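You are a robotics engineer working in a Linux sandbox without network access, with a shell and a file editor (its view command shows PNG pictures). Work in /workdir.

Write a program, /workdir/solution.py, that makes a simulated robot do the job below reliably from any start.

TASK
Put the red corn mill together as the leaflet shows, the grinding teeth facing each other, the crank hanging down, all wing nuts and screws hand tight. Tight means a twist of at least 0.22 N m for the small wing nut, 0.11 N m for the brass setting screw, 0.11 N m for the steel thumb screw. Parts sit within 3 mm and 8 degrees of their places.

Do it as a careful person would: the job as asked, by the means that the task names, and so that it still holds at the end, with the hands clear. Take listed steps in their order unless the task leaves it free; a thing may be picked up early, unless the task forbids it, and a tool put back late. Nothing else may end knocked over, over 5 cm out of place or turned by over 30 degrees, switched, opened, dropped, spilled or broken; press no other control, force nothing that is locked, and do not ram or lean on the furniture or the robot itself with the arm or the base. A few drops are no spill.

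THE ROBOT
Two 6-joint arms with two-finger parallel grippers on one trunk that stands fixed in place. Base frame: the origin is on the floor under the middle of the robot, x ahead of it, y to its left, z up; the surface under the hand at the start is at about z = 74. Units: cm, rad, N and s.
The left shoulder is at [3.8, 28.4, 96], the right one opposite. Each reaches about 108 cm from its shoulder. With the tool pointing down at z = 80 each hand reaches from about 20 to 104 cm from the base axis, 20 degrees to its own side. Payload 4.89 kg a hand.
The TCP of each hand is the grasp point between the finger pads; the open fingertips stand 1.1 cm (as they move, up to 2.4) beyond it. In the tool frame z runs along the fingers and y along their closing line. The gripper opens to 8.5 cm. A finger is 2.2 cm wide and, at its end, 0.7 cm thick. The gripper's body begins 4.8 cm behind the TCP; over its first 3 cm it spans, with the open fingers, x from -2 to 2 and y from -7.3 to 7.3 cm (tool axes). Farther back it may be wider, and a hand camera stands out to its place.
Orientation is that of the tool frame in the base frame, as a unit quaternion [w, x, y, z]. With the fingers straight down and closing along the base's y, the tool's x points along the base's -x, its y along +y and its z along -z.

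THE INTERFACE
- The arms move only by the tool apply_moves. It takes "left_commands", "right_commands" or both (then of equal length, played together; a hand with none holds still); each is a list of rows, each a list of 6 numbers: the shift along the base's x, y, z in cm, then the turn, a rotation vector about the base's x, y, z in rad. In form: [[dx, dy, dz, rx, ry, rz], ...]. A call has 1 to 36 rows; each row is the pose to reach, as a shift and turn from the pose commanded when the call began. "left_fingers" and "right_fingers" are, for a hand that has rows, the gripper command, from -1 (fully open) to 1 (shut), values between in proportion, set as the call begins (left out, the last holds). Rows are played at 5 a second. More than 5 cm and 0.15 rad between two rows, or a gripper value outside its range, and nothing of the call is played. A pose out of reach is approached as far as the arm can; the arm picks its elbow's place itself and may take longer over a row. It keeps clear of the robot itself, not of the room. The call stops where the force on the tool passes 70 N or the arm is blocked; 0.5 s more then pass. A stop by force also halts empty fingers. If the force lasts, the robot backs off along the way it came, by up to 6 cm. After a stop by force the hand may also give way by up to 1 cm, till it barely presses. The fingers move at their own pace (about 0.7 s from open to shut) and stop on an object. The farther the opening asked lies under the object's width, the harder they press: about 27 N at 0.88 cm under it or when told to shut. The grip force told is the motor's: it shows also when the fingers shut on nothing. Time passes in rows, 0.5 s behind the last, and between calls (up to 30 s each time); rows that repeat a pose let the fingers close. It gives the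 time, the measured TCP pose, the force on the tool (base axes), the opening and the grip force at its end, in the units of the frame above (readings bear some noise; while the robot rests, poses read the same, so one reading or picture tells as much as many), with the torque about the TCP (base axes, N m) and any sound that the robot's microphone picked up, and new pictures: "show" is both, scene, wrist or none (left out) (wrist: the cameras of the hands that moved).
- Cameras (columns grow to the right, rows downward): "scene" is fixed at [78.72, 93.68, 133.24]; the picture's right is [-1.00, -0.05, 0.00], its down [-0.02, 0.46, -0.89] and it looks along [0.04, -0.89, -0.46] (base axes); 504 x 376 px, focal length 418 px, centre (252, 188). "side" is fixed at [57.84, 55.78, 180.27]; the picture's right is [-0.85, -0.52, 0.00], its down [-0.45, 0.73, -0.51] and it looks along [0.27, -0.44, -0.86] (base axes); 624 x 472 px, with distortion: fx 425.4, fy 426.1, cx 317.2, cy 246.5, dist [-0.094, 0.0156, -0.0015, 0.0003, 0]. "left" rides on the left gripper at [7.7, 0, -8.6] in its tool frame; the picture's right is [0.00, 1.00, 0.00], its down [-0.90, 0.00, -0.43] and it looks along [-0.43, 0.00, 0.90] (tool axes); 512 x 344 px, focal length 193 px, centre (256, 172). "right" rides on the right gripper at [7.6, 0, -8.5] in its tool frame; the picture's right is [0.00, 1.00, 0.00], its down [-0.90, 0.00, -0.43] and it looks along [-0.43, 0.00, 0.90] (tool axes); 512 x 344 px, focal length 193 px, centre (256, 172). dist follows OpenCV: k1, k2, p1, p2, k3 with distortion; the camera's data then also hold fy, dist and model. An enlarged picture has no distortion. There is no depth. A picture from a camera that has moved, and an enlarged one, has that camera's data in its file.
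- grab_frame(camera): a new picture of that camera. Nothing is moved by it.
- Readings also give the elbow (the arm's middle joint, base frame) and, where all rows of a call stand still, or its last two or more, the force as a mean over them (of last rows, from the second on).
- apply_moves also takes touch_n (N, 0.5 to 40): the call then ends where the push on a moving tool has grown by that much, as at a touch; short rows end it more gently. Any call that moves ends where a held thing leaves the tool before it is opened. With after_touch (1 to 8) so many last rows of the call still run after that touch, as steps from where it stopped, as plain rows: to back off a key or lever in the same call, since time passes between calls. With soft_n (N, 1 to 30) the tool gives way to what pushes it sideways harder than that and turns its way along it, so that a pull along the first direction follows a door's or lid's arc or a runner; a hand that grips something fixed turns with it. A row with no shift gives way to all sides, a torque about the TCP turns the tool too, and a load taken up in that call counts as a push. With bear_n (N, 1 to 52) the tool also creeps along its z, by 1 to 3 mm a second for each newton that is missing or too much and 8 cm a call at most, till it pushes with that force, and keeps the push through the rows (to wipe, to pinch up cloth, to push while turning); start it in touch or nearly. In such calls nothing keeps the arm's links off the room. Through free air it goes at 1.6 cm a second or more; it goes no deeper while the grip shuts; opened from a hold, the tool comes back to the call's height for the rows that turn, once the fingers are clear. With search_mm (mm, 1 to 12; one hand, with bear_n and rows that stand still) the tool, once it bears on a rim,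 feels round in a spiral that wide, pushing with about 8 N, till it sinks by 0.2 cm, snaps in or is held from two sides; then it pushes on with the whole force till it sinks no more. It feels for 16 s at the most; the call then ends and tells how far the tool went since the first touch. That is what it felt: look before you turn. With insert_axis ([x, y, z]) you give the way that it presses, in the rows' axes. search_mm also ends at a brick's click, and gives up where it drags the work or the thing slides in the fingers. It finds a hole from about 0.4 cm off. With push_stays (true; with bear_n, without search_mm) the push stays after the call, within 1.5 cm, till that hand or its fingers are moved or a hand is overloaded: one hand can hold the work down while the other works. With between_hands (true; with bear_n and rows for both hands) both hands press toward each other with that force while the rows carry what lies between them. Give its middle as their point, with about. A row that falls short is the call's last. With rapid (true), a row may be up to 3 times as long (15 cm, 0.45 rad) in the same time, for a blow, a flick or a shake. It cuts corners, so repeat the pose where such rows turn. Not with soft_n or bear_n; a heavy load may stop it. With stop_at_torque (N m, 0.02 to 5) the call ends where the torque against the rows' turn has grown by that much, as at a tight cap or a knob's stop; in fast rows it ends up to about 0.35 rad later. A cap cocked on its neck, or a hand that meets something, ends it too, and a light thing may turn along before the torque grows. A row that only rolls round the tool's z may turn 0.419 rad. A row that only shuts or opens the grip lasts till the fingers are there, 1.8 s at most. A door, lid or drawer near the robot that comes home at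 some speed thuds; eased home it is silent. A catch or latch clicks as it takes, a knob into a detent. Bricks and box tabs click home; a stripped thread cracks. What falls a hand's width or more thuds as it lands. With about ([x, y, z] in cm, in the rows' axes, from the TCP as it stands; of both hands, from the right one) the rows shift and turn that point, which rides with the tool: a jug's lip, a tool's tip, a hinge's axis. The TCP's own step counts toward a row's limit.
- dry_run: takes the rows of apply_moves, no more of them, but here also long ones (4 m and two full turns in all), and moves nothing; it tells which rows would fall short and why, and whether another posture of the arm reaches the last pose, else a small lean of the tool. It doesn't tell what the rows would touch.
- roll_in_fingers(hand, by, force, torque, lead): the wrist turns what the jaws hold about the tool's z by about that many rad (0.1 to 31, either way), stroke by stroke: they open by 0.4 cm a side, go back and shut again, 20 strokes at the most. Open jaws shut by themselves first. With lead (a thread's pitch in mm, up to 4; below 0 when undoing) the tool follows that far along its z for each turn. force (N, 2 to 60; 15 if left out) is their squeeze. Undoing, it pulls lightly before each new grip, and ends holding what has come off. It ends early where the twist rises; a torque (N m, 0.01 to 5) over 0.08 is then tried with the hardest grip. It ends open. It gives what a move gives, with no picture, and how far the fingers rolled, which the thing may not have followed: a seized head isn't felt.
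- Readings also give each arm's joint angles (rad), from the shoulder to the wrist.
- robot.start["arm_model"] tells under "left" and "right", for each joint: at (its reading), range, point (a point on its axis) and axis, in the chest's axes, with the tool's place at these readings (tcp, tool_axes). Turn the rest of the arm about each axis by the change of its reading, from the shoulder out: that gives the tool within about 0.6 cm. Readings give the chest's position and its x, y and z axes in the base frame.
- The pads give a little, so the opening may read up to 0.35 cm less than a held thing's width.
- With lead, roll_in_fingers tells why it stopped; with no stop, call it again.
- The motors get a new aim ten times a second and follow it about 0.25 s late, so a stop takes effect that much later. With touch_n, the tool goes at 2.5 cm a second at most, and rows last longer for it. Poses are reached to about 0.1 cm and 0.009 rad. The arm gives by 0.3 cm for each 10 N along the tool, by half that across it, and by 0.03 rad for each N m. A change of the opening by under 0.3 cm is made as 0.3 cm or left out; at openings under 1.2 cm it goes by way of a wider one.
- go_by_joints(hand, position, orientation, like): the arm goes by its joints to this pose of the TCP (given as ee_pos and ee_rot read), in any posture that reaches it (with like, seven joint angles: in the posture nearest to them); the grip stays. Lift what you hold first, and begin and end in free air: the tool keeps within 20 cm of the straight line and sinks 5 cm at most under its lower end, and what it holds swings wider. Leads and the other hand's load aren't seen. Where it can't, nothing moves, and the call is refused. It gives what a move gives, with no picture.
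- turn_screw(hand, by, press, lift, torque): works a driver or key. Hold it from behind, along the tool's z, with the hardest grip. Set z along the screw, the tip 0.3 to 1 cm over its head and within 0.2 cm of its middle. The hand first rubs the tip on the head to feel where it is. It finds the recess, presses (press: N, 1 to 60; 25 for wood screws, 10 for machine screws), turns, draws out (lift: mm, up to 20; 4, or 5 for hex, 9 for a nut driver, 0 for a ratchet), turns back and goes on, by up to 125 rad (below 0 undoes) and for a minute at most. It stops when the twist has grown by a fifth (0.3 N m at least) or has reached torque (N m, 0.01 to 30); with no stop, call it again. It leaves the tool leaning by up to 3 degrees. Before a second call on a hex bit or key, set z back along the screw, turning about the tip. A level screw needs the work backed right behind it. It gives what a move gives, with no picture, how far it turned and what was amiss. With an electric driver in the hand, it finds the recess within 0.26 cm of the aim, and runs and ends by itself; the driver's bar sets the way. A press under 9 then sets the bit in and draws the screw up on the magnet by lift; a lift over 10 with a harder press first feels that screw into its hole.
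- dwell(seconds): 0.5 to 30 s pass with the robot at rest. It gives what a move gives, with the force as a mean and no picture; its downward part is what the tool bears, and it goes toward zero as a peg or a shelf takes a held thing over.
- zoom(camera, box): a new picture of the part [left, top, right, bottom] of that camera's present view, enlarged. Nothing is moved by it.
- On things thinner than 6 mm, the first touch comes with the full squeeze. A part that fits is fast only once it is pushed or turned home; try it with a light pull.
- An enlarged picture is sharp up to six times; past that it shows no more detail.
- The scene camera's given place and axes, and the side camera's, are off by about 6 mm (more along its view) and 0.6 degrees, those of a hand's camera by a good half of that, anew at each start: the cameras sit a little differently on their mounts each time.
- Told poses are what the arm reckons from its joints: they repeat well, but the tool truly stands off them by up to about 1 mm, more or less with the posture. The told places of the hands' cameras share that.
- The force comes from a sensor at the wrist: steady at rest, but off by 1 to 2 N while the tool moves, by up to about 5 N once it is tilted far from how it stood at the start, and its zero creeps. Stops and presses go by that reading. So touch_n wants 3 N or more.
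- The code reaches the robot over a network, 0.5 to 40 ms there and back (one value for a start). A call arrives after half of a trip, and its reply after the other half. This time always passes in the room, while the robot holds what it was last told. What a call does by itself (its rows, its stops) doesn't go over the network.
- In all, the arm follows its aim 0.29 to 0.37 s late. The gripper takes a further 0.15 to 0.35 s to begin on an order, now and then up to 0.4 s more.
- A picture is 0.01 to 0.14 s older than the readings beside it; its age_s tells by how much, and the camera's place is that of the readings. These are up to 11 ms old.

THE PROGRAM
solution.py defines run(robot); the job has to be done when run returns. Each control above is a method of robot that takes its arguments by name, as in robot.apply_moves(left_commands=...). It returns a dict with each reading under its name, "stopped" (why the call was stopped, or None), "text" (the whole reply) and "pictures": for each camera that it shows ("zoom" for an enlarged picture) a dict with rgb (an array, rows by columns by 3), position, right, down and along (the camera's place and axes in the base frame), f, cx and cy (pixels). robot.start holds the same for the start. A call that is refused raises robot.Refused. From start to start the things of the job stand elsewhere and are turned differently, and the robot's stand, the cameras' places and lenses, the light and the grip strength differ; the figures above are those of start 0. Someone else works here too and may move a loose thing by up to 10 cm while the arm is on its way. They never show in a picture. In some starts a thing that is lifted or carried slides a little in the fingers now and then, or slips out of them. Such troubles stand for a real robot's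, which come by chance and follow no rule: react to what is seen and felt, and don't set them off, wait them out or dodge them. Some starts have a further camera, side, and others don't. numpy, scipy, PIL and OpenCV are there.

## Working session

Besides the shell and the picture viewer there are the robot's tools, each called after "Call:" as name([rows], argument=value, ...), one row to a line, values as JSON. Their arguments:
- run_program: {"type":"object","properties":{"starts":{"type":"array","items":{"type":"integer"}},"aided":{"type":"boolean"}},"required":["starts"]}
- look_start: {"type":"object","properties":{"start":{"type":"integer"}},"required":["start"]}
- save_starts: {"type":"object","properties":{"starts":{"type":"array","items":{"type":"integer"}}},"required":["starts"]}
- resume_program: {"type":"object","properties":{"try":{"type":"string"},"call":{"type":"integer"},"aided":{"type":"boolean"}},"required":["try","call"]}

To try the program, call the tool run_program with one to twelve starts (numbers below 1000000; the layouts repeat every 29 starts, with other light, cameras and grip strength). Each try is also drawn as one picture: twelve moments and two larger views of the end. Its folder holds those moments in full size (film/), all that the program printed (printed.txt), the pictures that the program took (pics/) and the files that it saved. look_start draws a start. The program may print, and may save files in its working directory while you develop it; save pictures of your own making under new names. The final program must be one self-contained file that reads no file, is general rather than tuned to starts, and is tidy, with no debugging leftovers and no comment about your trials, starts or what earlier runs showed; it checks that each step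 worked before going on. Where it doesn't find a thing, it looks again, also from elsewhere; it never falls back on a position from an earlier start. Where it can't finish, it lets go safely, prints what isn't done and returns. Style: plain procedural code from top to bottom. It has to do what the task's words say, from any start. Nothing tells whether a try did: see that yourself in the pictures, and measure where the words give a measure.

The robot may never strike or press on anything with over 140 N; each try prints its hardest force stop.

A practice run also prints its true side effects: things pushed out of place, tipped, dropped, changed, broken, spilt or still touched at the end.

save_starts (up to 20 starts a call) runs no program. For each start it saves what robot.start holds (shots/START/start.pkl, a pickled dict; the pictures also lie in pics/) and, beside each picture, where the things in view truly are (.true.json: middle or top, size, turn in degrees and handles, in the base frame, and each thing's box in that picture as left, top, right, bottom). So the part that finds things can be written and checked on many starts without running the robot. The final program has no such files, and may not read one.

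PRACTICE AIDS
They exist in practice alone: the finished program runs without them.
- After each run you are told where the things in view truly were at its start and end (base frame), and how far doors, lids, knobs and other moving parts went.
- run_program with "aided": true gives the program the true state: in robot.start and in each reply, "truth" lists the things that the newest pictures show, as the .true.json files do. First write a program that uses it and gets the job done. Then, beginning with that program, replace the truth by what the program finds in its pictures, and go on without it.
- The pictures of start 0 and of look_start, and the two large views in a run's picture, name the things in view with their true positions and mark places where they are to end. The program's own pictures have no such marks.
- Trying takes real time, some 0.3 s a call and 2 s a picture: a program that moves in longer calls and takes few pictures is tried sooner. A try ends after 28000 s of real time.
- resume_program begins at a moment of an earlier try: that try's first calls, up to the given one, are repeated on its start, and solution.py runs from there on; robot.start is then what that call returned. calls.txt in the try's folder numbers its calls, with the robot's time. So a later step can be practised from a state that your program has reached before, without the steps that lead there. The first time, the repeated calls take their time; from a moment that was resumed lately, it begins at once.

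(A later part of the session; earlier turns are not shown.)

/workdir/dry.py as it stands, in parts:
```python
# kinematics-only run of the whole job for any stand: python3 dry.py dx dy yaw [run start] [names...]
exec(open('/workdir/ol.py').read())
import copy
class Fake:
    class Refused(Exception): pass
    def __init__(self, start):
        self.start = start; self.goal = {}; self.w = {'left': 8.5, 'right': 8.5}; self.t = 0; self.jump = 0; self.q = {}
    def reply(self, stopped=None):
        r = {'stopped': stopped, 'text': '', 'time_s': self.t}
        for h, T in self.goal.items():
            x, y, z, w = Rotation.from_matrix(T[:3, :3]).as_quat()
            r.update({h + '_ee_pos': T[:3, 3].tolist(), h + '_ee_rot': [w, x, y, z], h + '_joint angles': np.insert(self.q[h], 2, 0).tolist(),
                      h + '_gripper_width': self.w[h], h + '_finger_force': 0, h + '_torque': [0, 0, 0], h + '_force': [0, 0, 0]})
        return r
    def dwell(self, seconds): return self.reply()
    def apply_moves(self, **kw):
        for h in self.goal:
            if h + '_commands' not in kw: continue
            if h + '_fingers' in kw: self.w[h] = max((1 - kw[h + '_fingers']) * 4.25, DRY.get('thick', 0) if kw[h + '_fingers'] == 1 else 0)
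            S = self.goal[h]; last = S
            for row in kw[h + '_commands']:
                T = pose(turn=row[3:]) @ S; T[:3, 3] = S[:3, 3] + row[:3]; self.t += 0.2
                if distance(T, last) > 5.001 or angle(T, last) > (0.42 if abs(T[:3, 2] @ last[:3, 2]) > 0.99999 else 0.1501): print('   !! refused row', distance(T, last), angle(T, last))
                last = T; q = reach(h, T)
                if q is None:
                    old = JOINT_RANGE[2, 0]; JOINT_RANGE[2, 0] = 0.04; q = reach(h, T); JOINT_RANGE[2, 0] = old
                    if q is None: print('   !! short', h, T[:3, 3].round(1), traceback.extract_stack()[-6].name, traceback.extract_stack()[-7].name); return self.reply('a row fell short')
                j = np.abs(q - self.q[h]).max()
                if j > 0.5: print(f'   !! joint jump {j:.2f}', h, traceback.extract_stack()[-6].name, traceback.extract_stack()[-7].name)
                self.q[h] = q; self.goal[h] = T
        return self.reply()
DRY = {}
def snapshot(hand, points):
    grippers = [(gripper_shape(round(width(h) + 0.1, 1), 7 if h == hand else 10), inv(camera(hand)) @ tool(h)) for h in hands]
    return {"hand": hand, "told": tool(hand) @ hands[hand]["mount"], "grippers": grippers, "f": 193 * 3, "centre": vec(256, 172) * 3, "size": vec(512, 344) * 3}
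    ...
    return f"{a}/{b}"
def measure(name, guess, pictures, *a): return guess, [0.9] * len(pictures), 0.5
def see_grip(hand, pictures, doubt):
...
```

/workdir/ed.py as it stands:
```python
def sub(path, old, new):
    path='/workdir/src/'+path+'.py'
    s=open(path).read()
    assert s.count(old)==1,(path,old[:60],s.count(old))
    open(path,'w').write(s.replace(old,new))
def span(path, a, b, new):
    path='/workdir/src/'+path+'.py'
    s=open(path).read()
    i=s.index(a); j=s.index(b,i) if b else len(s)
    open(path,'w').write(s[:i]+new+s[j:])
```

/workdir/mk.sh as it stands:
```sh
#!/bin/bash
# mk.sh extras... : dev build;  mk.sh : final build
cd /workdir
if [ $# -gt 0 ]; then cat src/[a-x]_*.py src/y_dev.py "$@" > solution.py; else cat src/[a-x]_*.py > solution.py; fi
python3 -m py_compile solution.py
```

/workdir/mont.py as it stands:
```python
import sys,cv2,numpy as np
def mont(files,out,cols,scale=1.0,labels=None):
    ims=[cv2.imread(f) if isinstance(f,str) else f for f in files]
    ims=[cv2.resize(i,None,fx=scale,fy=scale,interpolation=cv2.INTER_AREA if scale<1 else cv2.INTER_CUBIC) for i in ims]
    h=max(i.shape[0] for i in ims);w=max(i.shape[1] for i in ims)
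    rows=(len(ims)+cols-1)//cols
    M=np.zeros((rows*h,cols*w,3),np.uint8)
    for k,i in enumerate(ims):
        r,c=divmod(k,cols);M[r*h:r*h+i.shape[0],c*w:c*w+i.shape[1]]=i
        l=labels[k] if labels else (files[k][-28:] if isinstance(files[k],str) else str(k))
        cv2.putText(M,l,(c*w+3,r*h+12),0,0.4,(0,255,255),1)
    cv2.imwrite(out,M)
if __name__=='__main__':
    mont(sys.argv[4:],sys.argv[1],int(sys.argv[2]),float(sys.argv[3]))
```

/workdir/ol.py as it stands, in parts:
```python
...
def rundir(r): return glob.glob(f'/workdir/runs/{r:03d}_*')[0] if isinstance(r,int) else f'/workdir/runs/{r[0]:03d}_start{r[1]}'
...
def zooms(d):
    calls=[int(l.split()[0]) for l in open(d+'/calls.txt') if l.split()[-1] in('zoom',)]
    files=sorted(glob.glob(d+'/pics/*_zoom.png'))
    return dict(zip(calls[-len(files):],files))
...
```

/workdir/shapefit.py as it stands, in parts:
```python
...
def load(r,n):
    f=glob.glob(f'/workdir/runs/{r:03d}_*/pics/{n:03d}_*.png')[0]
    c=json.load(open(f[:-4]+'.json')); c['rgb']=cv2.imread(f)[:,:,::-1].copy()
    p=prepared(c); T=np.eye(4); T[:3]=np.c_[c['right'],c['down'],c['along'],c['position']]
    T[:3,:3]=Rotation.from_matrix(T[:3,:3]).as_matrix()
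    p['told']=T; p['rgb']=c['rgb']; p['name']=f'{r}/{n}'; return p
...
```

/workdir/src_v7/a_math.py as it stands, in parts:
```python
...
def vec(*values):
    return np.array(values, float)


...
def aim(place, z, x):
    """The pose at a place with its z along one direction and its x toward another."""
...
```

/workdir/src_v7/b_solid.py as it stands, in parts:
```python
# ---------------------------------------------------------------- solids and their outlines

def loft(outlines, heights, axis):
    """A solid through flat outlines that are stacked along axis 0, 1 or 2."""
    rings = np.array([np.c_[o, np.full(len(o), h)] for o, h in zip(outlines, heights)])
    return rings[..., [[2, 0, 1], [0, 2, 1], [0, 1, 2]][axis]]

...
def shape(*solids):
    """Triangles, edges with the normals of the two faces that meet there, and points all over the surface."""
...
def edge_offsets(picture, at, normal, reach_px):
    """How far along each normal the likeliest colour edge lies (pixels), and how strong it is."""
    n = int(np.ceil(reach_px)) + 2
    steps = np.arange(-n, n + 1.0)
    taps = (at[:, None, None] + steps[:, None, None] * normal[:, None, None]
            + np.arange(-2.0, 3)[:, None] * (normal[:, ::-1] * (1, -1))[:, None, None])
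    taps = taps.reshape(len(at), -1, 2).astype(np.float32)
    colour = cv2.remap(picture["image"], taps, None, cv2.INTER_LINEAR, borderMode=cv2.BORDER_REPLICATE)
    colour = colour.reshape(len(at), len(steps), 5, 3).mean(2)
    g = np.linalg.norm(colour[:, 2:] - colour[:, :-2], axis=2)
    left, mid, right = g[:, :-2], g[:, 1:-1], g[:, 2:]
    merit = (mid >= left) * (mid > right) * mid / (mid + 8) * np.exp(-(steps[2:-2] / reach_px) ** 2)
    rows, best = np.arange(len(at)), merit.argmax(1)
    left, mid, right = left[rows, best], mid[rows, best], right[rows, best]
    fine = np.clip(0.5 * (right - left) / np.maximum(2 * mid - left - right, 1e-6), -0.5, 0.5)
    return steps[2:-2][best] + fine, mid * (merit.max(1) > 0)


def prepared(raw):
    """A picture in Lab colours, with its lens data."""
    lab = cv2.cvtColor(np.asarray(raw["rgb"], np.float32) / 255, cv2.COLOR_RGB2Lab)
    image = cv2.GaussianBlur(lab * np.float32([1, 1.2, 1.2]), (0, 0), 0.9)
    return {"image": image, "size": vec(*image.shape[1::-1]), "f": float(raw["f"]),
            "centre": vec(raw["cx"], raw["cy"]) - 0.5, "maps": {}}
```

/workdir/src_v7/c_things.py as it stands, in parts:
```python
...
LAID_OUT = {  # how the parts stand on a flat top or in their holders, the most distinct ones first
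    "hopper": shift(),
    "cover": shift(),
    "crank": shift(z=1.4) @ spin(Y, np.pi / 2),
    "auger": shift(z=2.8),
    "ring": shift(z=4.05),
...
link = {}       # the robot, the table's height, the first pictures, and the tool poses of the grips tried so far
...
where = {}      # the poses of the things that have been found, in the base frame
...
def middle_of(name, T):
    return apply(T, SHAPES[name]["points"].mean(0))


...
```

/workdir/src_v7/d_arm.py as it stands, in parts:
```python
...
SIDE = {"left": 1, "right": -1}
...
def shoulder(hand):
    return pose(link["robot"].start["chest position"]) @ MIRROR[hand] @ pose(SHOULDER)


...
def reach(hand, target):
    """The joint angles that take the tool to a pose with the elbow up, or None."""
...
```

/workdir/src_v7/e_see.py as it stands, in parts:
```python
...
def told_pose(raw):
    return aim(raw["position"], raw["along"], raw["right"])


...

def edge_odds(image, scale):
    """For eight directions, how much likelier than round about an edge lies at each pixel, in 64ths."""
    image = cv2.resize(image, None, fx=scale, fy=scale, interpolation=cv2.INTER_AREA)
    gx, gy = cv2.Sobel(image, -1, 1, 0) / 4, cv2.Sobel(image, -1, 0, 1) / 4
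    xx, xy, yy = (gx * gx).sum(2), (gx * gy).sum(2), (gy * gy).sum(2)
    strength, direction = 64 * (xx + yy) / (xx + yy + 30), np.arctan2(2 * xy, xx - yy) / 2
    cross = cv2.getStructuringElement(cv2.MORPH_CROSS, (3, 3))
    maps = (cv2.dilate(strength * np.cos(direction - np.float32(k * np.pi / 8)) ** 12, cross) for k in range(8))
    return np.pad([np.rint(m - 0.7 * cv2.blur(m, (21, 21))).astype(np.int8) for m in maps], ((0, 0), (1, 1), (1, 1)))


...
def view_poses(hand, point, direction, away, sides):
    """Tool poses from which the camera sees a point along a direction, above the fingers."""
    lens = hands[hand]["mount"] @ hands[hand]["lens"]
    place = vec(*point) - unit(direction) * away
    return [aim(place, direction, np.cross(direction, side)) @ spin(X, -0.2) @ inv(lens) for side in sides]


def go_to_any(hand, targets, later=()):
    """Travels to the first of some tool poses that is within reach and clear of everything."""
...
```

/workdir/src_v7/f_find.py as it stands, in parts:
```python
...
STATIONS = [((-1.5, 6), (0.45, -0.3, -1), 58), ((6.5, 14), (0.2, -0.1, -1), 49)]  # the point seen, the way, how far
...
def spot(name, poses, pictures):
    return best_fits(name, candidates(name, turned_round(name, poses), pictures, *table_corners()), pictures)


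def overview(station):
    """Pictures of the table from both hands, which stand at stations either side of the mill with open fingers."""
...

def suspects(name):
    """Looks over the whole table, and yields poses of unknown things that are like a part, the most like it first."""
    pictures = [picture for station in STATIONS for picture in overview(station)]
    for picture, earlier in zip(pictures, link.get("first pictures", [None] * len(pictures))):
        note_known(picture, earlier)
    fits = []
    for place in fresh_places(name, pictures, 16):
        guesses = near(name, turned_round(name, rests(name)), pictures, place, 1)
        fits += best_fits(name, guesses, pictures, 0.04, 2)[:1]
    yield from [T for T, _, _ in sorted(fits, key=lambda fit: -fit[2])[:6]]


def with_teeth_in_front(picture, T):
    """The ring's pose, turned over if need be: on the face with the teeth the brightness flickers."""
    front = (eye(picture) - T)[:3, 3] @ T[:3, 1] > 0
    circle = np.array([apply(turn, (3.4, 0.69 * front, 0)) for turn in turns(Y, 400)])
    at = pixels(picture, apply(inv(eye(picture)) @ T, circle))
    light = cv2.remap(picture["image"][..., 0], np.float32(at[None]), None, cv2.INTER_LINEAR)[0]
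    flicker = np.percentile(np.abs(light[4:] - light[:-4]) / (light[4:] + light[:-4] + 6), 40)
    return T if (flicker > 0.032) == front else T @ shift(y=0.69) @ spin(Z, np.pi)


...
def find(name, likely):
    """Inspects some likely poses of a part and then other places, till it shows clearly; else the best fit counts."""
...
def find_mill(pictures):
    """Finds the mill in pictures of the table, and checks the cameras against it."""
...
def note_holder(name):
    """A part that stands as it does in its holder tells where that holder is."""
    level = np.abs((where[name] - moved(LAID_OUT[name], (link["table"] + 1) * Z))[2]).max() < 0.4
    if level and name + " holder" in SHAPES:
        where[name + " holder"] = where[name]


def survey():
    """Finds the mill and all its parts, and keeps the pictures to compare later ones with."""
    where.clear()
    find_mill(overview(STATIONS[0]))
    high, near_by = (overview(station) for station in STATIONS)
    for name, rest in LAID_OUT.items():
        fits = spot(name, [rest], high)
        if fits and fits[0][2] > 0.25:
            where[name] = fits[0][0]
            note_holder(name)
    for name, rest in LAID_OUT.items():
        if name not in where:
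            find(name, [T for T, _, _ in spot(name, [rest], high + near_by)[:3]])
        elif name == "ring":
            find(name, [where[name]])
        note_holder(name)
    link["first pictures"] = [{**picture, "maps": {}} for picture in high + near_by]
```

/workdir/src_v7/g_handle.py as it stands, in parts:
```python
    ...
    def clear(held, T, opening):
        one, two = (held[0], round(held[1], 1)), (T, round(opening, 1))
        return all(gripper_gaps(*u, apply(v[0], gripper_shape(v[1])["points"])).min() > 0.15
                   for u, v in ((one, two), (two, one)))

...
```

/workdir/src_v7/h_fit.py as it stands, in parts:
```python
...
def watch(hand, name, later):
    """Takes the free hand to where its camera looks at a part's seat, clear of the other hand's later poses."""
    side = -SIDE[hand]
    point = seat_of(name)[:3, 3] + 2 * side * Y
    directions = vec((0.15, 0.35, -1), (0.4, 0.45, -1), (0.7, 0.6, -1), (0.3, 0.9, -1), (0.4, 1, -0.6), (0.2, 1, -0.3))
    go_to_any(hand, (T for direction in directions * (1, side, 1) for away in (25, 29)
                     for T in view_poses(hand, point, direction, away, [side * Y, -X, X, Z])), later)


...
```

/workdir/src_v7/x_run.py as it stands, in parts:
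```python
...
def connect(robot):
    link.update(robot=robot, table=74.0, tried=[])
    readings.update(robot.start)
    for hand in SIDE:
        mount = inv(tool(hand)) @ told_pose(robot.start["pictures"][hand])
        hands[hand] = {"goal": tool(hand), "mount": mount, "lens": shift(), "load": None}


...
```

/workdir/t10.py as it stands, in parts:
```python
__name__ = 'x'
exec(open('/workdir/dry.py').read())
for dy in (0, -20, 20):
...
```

View /workdir/runs/049_start25/film.png

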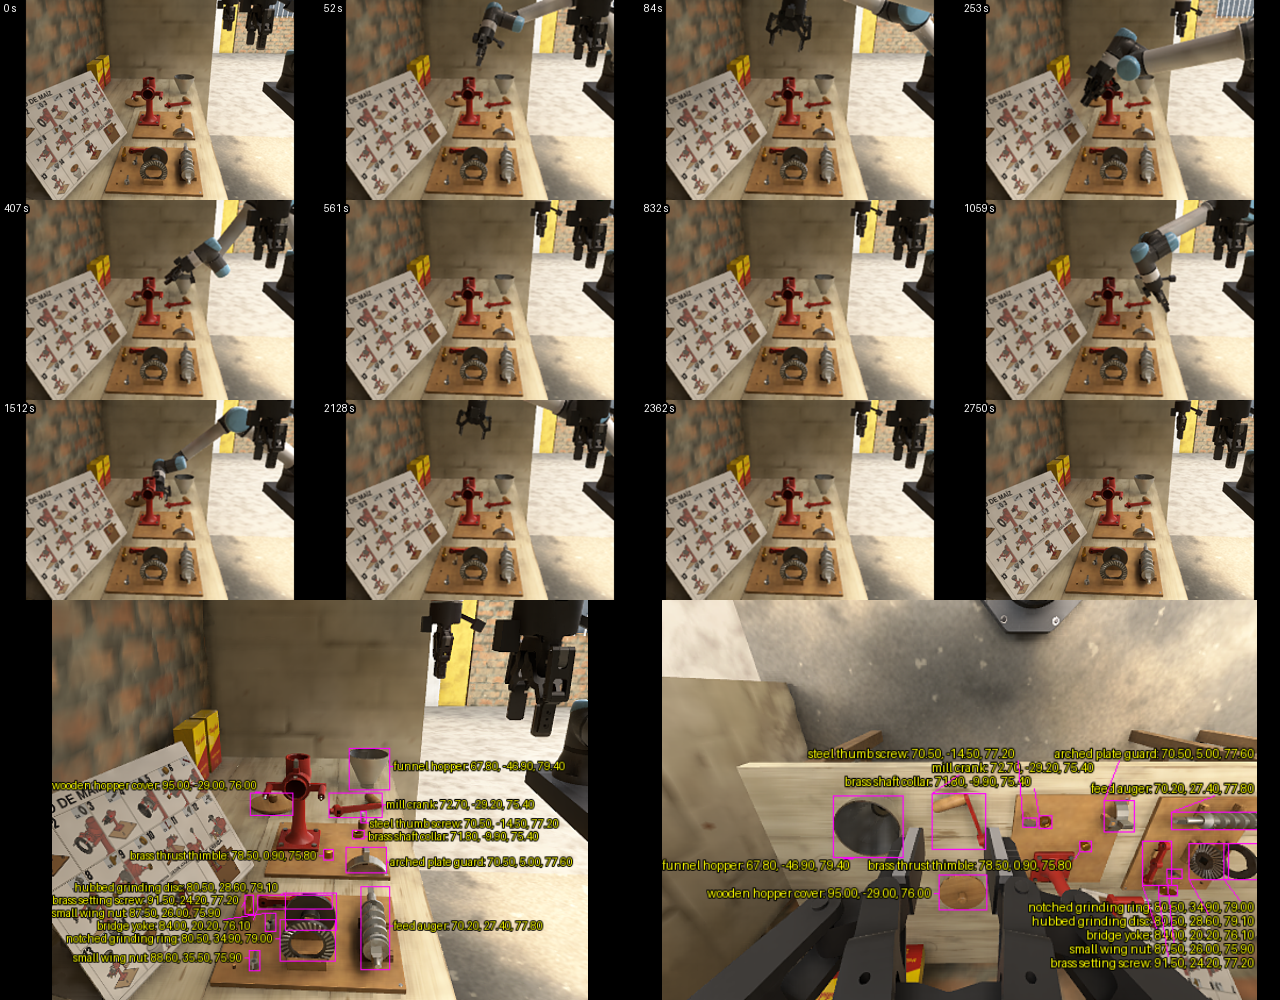

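```bash
cd /workdir && cat > replay.py <<'E'
# replays a run's survey from its saved pictures: python3 replay.py run start
import sys; args=sys.argv[1:]; sys.argv=['x']
exec(open('/workdir/ol.py').read())
src=open('/workdir/dry.py').read(); exec(src[src.index('class Fake'):src.index('def snapshot')])
import resource
def raw_of(f):
    raw=json.load(open(f[:-4]+'.json')); raw['rgb']=cv2.imread(f)[:,:,::-1].copy(); return raw
def begin(r):
    d=rundir(r); files=sorted(glob.glob(d+'/pics/*_zoom.png'))
    start={'chest position':[0,0,96],'pictures':{h:raw_of(d+f'/pics/000_{h}.png') for h in SIDE}}
    fake=Fake(start); it=iter(files)
    def zoom(camera,box):
        f=next(it); DEV['file']=f; return {**fake.reply(),'pictures':{'zoom':raw_of(f)}}
    fake.zoom=zoom
    old=pickle.load(open('/workdir/runs/048_start7/state_ring.pkl','rb'))
    for h in SIDE:
        T=told_pose(start['pictures'][h]); T=aim(T[:3,3]+(7.7,0,-8.6),-Z,-X)
        fake.goal[h]=T; fake.q[h]=reach(h,T) if link.update(robot=fake) is None else None
    start.update(fake.reply()); connect(fake)
def save(tag): pass
if args:
    os.makedirs('/tmp/o'+args[1],exist_ok=True); os.chdir('/tmp/o'+args[1])
    begin((int(args[0]),int(args[1])))
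    _suspects=lambda name:(_ for _ in ()).throw(SystemExit('suspects '+name))
    try: survey()
    finally: print('rss',resource.getrusage(0).ru_maxrss//1024,'cpu',time.process_time(),DEV['file'])
E
(timeout 400 python3 replay.py 49 25 > /tmp/r1.txt 2>&1 & timeout 400 python3 replay.py 49 777 > /tmp/r2.txt 2>&1; wait); cut -c1-200 /tmp/r1.txt; echo; cut -c1-200 /tmp/r2.txt
```

```text
  #28 spot mill ['[85.1  0.4 90.6] [-0.    0.   -0.01] 0.40'] [0.4, 0.39, 0.23, 0.22, 0.19, 0.15, 0.15, 0.14]
  #28 fit mill  moved [-0.05  0.05  0.05] 0.002 found [0.75 0.4 ] [0]
  #28 fit mill at [84.98 -0.06 90.87] moved [-0.13 -0.46  0.28] 0.008 found [0.8  0.41] [1]
  #48 fit mill at [85.36  0.27 90.96] moved [0.29 0.09 0.19] 0.010 found [0.81 0.45] [2]
  #48 fit mill at [85.69  0.3  90.97] moved [0.63 0.13 0.2 ] 0.007 found [0.86 0.44] [3]
  #48 fit mill at [85.32  0.78 90.48] moved [ 0.25  0.6  -0.29] 0.007 found [0.75 0.42] [4]
  #48 fit mill at [85.1   0.37 90.81] moved [0.04 0.2  0.04] 0.003 found [0.75 0.38] [5]
  #48 fit mill at [84.97  0.34 90.95] moved [-0.1   0.17  0.18] 0.010 found [0.83 0.44] [6]
  #48 fit mill at [85.42  0.44 91.19] moved [0.36 0.26 0.42] 0.007 found [0.87 0.42] [7]
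  #48 fit mill at [85.56 -0.26 90.7 ] moved [ 0.5  -0.43 -0.07] 0.003 found [0.81 0.35] [8]
  #48 fit mill  moved [-0.06 -0.17 -0.04] 0.007 found [0.78 0.35] [9]
  #104 spot hopper ['[ 67.8 -46.7  74.2] [-0.    0.   -0.02] 0.30'] [0.3, 0.21, 0.13, 0.13, 0.13, 0.12, 0.1, 0.09]
  #104 spot cover ['[ 95.1 -29.   74. ] [ 0. -0. -0.] 0.39'] [0.39, 0.16, 0.15, 0.13, 0.11, 0.1, 0.1, 0.09]
  #104 spot crank ['[ 76.9 -24.   75.4] [-0.28  1.55  0.27] 0.47'] [0.47, 0.47, 0.21, 0.19, 0.17, 0.17, 0.13, 0.11]
  #104 spot auger ['[70.2 34.5 77.8] [0.   0.02 0.  ] 0.35'] [0.35, 0.34, 0.2, 0.17, 0.14, 0.1, 0.09, 0.08]
  #104 spot ring ['[65.6 30.9 78.1] [ 0.08 -0.08 -1.57] 0.38'] [0.38, 0.37, 0.37, 0.28, 0.27, 0.25, 0.2, 0.19]
  #104 spot disc ['[80.5 27.8 79.1] [-0. -0.  0.] 0.37'] [0.37, 0.31, 0.25, 0.25, 0.24, 0.18, 0.09, 0.08]
  #104 spot guard ['[70.6  3.6 76.8] [-0.01 -0.    0.02] 0.42'] [0.42, 0.42, 0.33, 0.33, 0.26, 0.24, 0.2, 0.19]
  #104 spot yoke ['[84.  20.1 76.1] [-0.  0.  0.] 0.46'] [0.46, 0.37, 0.34, 0.34, 0.31, 0.31, 0.3, 0.14]
  #104 spot collar ['[71.8 -9.8 75. ] [ 0.  0. -0.] 0.42'] [0.42, 0.2, 0.19, 0.17, 0.16, 0.12, 0.07, 0.05]
  #104 spot thimble ['[78.5  1.  75. ] [-0. -0. -0.] 0.47'] [0.47, 0.28, 0.21, 0.2, 0.19, 0.19, 0.13, 0.12]
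  #104 spot thumb screw ['[ 70.5 -14.4  75.2] [ 0.   -0.   -1.58] 0.40'] [0.4, 0.4, 0.28, 0.23, 0.2, 0.19, 0.18, 0.11]
  #104 spot setting screw ['[91.5 24.3 75.2] [-0.   -0.   -1.57] 0.33'] [0.33, 0.32, 0.2, 0.2, 0.18, 0.18, 0.13, 0.13]
  #104 spot first wing nut ['[88.7 35.7 75. ] [ 0.    0.   -1.62] 0.38'] [0.38, 0.38, 0.37, 0.36, 0.36, 0.36, 0.36, 0.23]
  #104 spot second wing nut ['[87.5 26.1 75.1] [-0.  -0.  -1.9] 0.38'] [0.38, 0.37, 0.36, 0.22, 0.22, 0.22, 0.15, 0.11]
  #109 closest ring 0.40 of 1 [66.3 30.9 78.1] [-0.08 -0.08  1.57]
  #109 fit ring at [66.3  30.88 78.14] moved [ 0. -0.  0.] 0.000 found [0.4 0.4 0. ] [10]
  #109 closest ring 0.40 of 115 [66.3 30.9 78.1] [-0.08 -0.08  1.57]
  #109 fit ring at [66.3  30.88 78.14] moved [ 0. -0.  0.] 0.000 found [0.4 0.4 0. ] [11]
  #109 closest ring 0.40 of 1501 [66.3 30.9 78.1] [-0.08 -0.08  1.57]
  #109 fit ring at [66.3  30.88 78.14] moved [ 0. -0.  0.] 0.000 found [0.4 0.4 0. ] [11]
rss 479 cpu 244.617478464 /workdir/runs/049_start25/pics/107_zoom.png
suspects ring

  #28 spot mill ['[85.6  0.1 90.3] [-0.01 -0.   -0.  ] 0.39'] [0.39, 0.38, 0.21, 0.2, 0.2, 0.18, 0.15, 0.13]
  #28 fit mill  moved [ 0.01 -0.01 -0.01] 0.002 found [0.71 0.37] [0]
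  #28 fit mill at [85.54  0.31 90.3 ] moved [-0.07  0.26 -0.04] 0.009 found [0.83 0.42] [1]
  #48 fit mill at [85.69  0.32 90.37] moved [0.08 0.15 0.11] 0.003 found [0.78 0.44] [2]
  #48 fit mill at [85.56  0.37 90.31] moved [-0.05  0.2   0.05] 0.005 found [0.83 0.41] [3]
  #48 fit mill at [85.36  0.24 90.36] moved [-0.25  0.07  0.1 ] 0.006 found [0.76 0.36] [4]
  #48 fit mill  moved [-0.05  0.03  0.17] 0.003 found [0.75 0.34] [5]
  #48 fit mill at [85.56  0.36 90.31] moved [-0.05  0.2   0.05] 0.005 found [0.83 0.48] [6]
  #48 fit mill at [85.41  0.4  90.34] moved [-0.2   0.23  0.08] 0.003 found [0.87 0.44] [7]
  #48 fit mill at [85.73  0.48 90.5 ] moved [0.12 0.32 0.24] 0.002 found [0.88 0.35] [8]
  #48 fit mill at [85.64  0.36 90.31] moved [0.02 0.19 0.05] 0.003 found [0.85 0.38] [9]
  #104 spot hopper ['[ 68.6 -44.8  74.3] [-0.   -0.    0.04] 0.31'] [0.31, 0.2, 0.11, 0.1, 0.09, 0.09, 0.08, 0.04]
  #104 spot cover ['[ 95.9 -27.2  73.9] [ 0.   -0.    0.01] 0.39'] [0.39, 0.18, 0.11, 0.1, 0.09, 0.07, 0.07, 0.06]
  #104 spot crank ['[ 78.1 -25.4  75.3] [ 0.02  1.57 -0.05] 0.46'] [0.46, 0.45, 0.21, 0.2, 0.16, 0.15, 0.14, 0.13]
  #104 spot auger ['[70.2 34.4 77.5] [-0.    0.02 -0.  ] 0.38'] [0.38, 0.22, 0.21, 0.2, 0.14, 0.13, 0.08, 0.05]
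  #104 spot ring ['[80.5 35.3 78.9] [ 0.    0.02 -3.14] 0.41'] [0.41, 0.39, 0.29, 0.28, 0.26, 0.25, 0.24, 0.24]
  #104 spot disc ['[80.6 27.7 78.9] [-0. -0. -0.] 0.37'] [0.37, 0.26, 0.21, 0.14, 0.11, 0.08, 0.07, 0.06]
  #104 spot guard ['[70.5  3.5 76.9] [-0.02 -0.    0.01] 0.42'] [0.42, 0.4, 0.3, 0.25, 0.16, 0.11, 0.11, 0.1]
  #104 spot yoke ['[81.2 22.7 75.7] [ 0.01 -0.   -0.06] 0.46'] [0.46, 0.46, 0.4, 0.39, 0.19, 0.18, 0.18, 0.17]
  #104 spot collar ['[ 77.9 -12.6  74.9] [-0.  0. -0.] 0.39'] [0.39, 0.19, 0.15, 0.14, 0.12, 0.09, 0.05, 0.0]
  #104 spot thimble ['[81.8  3.8 74.9] [ 0. -0.  0.] 0.39'] [0.39, 0.24, 0.22, 0.19, 0.14, 0.04, 0.02, 0.01]
  #104 spot thumb screw ['[ 70.5 -14.5  75.1] [-0.   -0.    1.57] 0.36'] [0.36, 0.35, 0.22, 0.21, 0.2, 0.2, 0.16, 0.14]
  #104 spot setting screw ['[91.5 24.2 75.1] [-0.    0.    1.57] 0.31'] [0.31, 0.31, 0.24, 0.21, 0.2, 0.18, 0.17, 0.07]
  #104 spot first wing nut ['[89.6 35.4 75. ] [-0.    0.    1.43] 0.36'] [0.36, 0.35, 0.35, 0.34, 0.34, 0.32, 0.27, 0.26]
  #104 spot second wing nut ['[88.  30.4 74.9] [ 0.    0.   -1.63] 0.35'] [0.35, 0.34, 0.32, 0.31, 0.22, 0.2, 0.19, 0.18]
rss 486 cpu 243.787000769 /workdir/runs/049_start777/pics/114_zoom.png
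Traceback (most recent call last):
  File "/workdir/replay.py", line 25, in <module>
    try: survey()
         ~~~~~~^^
  File "<string>", line 306, in survey
  File "<string>", line 224, in find
  File "<string>", line 205, in inspect
  File "<string>", line 205, in look_at
  File "<string>", line 39, in snapshot
  File "<string>", line 25, in enlarged
  File "<string>", line 9, in call
  File "<string>", line 13, in call
  File "/workdir/replay.py", line 13, in zoom
    f=next(it); DEV['file']=f; return {**fake.reply(),'pictures':{'zoom':raw_of(f)}}
StopIteration
```

View /workdir/runs/049_start108/film.png

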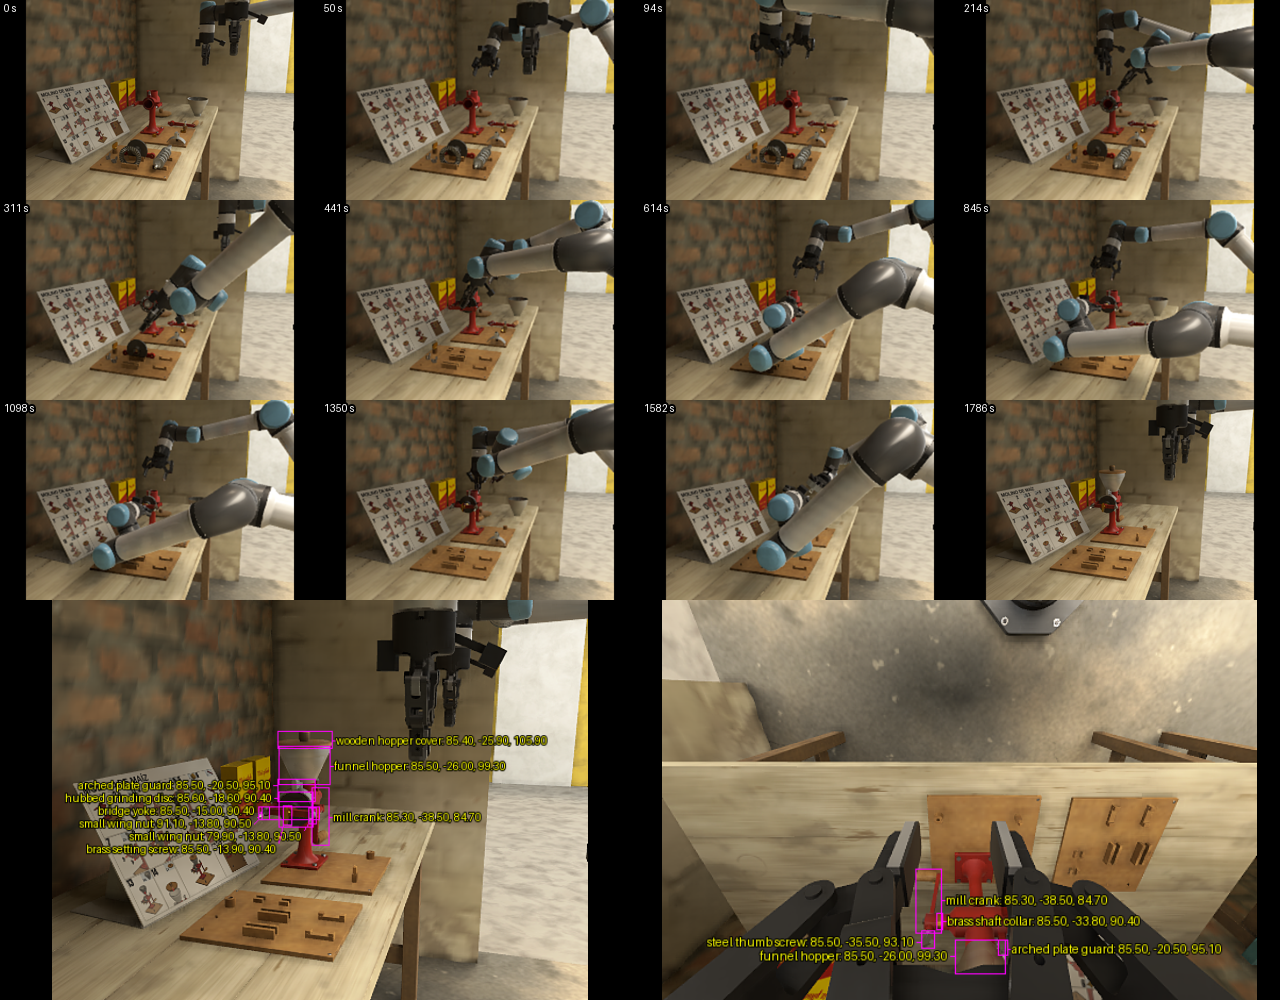

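```bash
cd /workdir && python3 - <<'E'
from ed import *
span('b_solid','def prepared',None,'''def prepared(raw):
    """A picture in Lab colours, with its lens data."""
    lab = cv2.cvtColor(np.asarray(raw["rgb"], np.float32) / 255, cv2.COLOR_RGB2Lab)
    lab *= np.float32([1, 1.2, 1.2]) / SHADE
    image = cv2.GaussianBlur(lab.astype(np.int16), (0, 0), 0.9)
    return {"image": image, "size": vec(*image.shape[1::-1]), "f": float(raw["f"]),
            "centre": vec(raw["cx"], raw["cy"]) - 0.5, "maps": {}}


''')
sub('b_solid','''# ---------------------------------------------------------------- solids and their outlines

''','''# ---------------------------------------------------------------- solids and their outlines

SHADE = 1 / 128  # pictures are kept as whole numbers of this part of a Lab unit


''')
sub('b_solid','colour.reshape(len(at), len(steps), 5, 3).mean(2)','colour.reshape(len(at), len(steps), 5, 3).mean(2) * SHADE')
sub('f_find','np.float32(at[None]), None, cv2.INTER_LINEAR)[0]\n    flicker','np.float32(at[None]), None, cv2.INTER_LINEAR)[0] * SHADE\n    flicker')
span('e_see','def edge_odds','    cross = cv2','''def gradients(image):
    """How strongly the colour changes at each pixel, from 0 to 64, and in which direction."""
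    xx, xy, yy = np.zeros((3, *image.shape[:2]), np.float32)
    for channel in cv2.split(image):
        gx, gy = (cv2.Sobel(channel, cv2.CV_32F, *order, scale=SHADE / 4) for order in ((1, 0), (0, 1)))
        xx += gx * gx
        xy += gx * gy
        yy += gy * gy
    return 64 - 64 * 30 / (xx + yy + 30), np.arctan2(2 * xy, xx - yy) / 2


def edge_odds(image, scale):
    """For eight directions, how much likelier than round about an edge lies at each pixel, in 64ths."""
    strength, direction = gradients(cv2.resize(image, None, fx=scale, fy=scale, interpolation=cv2.INTER_AREA))
''')
sub('f_find','''    """Looks over the whole table, and yields poses of unknown things that are like a part, the most like it first."""
''','''    """Looks over the whole table, and yields poses of things that are like a part: first new ones, then any."""
''')
sub('f_find','''    yield from [T for T, _, _ in sorted(fits, key=lambda fit: -fit[2])[:6]]
''','''    yield from [T for T, _, _ in sorted(fits, key=lambda fit: -fit[2])[:6]]
    for picture in pictures:
        del picture["known"]
        picture["maps"].clear()
    yield from [T for T, _, _ in spot(name, [LAID_OUT[name]], pictures[:2])[:5]]
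''')
span('f_find','def survey',None,'''def survey():
    """Finds the mill and all its parts, and keeps the pictures to compare later ones with."""
    where.clear()
    find_mill(overview(STATIONS[0]))
    high, near_by = (overview(station) for station in STATIONS)
    likely = {}
    for name, rest in LAID_OUT.items():
        fits = spot(name, [rest], high)
        if name == "ring":  # seen edge on, it is like any straight edge
            fits = best_fits(name, [T for T, _, _ in fits], high + near_by)
        likely[name] = [T for T, _, _ in fits[:5]]
        if fits and fits[0][2] > 0.25:
            where[name] = fits[0][0]
            note_holder(name)
    link["first pictures"] = high + near_by
    for picture in link["first pictures"]:
        picture["maps"].clear()
    for name in LAID_OUT:
        if name not in where or name == "ring":
            find(name, likely[name])
            note_holder(name)


''')
sub('h_fit','''    go_to_any(hand, (T for direction in directions * (1, side, 1) for away in (25, 29)
                     for T in view_poses(hand, point, direction, away, [side * Y, -X, X, Z])), later)''','''    go_to_any(hand, (T for aways in ((25, 29), (34, 40)) for direction in directions * (1, side, 1) for away in aways
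                     for T in view_poses(hand, point, direction, away, [side * Y, -X, X, Z])), later)''')
E
grep -n '"image"\]\|"known"\]' src/[a-x]*.py | cut -c1-140
cat > replay2.py <<'E'
# the survey's first part and the ring's inspection from saved pictures; prints each part's margin
import sys; A=sys.argv[1:]; sys.argv=['x']
exec(open('/workdir/replay.py').read())
cv2.setNumThreads(1)
note=lambda *a,**k:None
prepared=_prepared
os.makedirs('/tmp/o'+A[1],exist_ok=True); os.chdir('/tmp/o'+A[1])
begin((int(A[0]),int(A[1])))
_bf=best_fits
def best_fits(name,guesses,pictures,*a):
    r=_bf(name,guesses,pictures,*a)
    if not a and r:
        m=[middle_of(name,f[0]) for f in r]; o=[f[2] for f,x in zip(r,m) if np.linalg.norm(x-m[0])>2.5]
        OUT.append(f"{name}{'*' if len(pictures)>2 else ''} {m[0][:2].round(0).astype(int).tolist()} {r[0][2]:.2f}/{max(o,default=0):.2f}")
    return r
OUT=[]
_print=print
def print(*a,**k):
    if 'closest' in str(a[0]): OUT.append(' '.join(map(str,a)))
def _suspects(name): raise StopIteration
try: survey()
except (StopIteration,RuntimeError): OUT.append('out of pictures')
_print(A[1],'rss',resource.getrusage(0).ru_maxrss//1024,'cpu',round(time.process_time()),'; '.join(OUT))
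E
./mk.sh; export OMP_NUM_THREADS=1 OPENBLAS_NUM_THREADS=1; (timeout 500 python3 replay2.py 49 25 > /tmp/r1.txt 2>&1 & timeout 500 python3 replay2.py 49 24 > /tmp/r2.txt 2>&1; wait); cat /tmp/r1.txt /tmp/r2.txt
```

```text
src/b_solid.py:119:    colour = cv2.remap(picture["image"], taps, None, cv2.INTER_LINEAR, borderMode=cv2.BORDER_REPLICATE)
src/e_see.py:87:        picture["maps"][scale] = edge_odds(picture["image"], scale)
src/e_see.py:89:            picture["maps"][scale] -= np.maximum(edge_odds(picture["known"], scale), 0)
src/f_find.py:105:    view, image = inv(eye(picture)), np.zeros_like(picture["image"])
src/f_find.py:109:        image = cv2.warpPerspective(earlier["image"], cv2.getPerspectiveTransform(*at), image.shape[1::-1])
src/f_find.py:115:    image[covered] = picture["image"][covered]
src/f_find.py:116:    picture["known"] = image
src/f_find.py:148:        del picture["known"]
src/f_find.py:158:    light = cv2.remap(picture["image"][..., 0], np.float32(at[None]), None, cv2.INTER_LINEAR)[0] * SHADE
25 rss 371 cpu 125 mill [85, -5] 0.40/0.15; hopper [68, -47] 0.30/0.15; cover [95, -29] 0.39/0.17; crank [71, -28] 0.46/0.20; auger [70, 29] 0.31/0.16; ring [80, 35] 0.39/0.27; ring* [81, 35] 0.37/0.28; disc [80, 28] 0.36/0.27; guard [70, 5] 0.43/0.25; yoke [84, 20] 0.46/0.34; collar [72, -10] 0.43/0.18; thimble [78, 1] 0.47/0.28; thumb screw [71, -14] 0.40/0.21; setting screw [91, 24] 0.34/0.25; first wing nut [89, 36] 0.38/0.38; second wing nut [87, 26] 0.38/0.15;   #109 closest ring 0.40 of 1 [80.5 34.7 79. ] [ 0.02 -0.    0.  ];   #109 closest ring 0.40 of 115 [80.5 34.7 79. ] [ 0.02 -0.    0.  ];   #109 closest ring 0.40 of 1501 [80.5 34.7 79. ] [ 0.02 -0.    0.  ];   #113 closest ring 0.40 of 1 [80.5 34.6 79. ] [ 0. -0.  0.];   #113 closest ring 0.40 of 115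 [80.5 34.6 79. ] [ 0. -0.  0.];   #113 closest ring 0.40 of 1501 [80.5 34.6 79. ] [ 0. -0.  0.];   #119 closest ring: none;   #119 closest ring 0.40 of 115 [77.3 24.3 78.1] [0. 0. 0.];   #119 closest ring 0.40 of 1501 [77.1 24.8 76.1] [-0.78  1.17 -1.67];   #123 closest ring: none;   #123 closest ring 0.40 of 115 [83.3 24.5 78.1] [ 0.    0.   -0.87];   #123 closest ring 0.40 of 1501 [82.4 24.8 75.9] [-1.37 -1.2   0.91];   #127 closest ring 0.51 of 1 [80.9 35.7 78.3] [0.03 0.   0.26];   #127 closest ring 0.81 of 115 [80.8 35.2 79. ] [0.03 0.01 0.15];   #127 closest ring 0.74 of 1501 [80.1 35.1 79.1] [ 0.02 -0.05  0.14]; out of pictures
24 rss 358 cpu 97 mill [85, -5] 0.42/0.10; hopper [73, -44] 0.35/0.12; cover [99, -26] 0.45/0.25; crank [68, -28] 0.46/0.22; auger [70, 29] 0.42/0.21; ring [81, 35] 0.42/0.29; ring* [81, 35] 0.32/0.20; disc [81, 28] 0.39/0.24; guard [70, 5] 0.44/0.28; yoke [81, 22] 0.51/0.33; collar [75, -8] 0.43/0.25; thimble [74, -2] 0.49/0.25; thumb screw [71, -14] 0.39/0.22; setting screw [92, 24] 0.35/0.19; first wing nut [88, 31] 0.40/0.40; second wing nut [91, 33] 0.40/0.16;   #110 closest ring 1.16 of 1 [80.5 34.6 79. ] [ 0.02 -0.03  0.  ];   #110 closest ring 1.31 of 115 [80.5 34.6 79. ] [-0.    0.01 -0.  ]
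```

```bash
cd /workdir && ls && wc -l solution.py && awk 'length>120' solution.py | head && free -m && cat mk.sh
```

```text
__pycache__
b_old.py
body.pkl
body2.pkl
dry.py
e1.py
ed.py
f1.py
f2.py
f3.py
f4.py
f5.py
f6.py
f7.py
f8.py
f9.py
good_v2.py
good_v4_candidate.py
good_v7_candidate.py
kin.py
lib0.py
mk.sh
mont.py
off.py
ol.py
p.sh
pics
replay.py
replay2.py
runs
shapefit.py
shots
solution.py
src
src_v1
src_v2
src_v3
src_v4
src_v5
src_v6
src_v7
start0
t1.py
t10.py
t2.py
t3.py
t4.py
t5.py
t6.py
t7.py
t8.py
t9.py
v
x0.py
x1.py
x2.py
x3.py
x4.py
x5.py
x6.py
x7.py
xd.py
xs.py
xz.py
2026 solution.py
               total        used        free      shared  buff/cache   available
Mem:            3984         347        3485          13         395        3636
Swap:              0           0           0
#!/bin/bash
# mk.sh extras... : dev build;  mk.sh : final build
cd /workdir
if [ $# -gt 0 ]; then cat src/[a-x]_*.py src/y_dev.py "$@" > solution.py; else cat src/[a-x]_*.py > solution.py; fi
python3 -m py_compile solution.py
```

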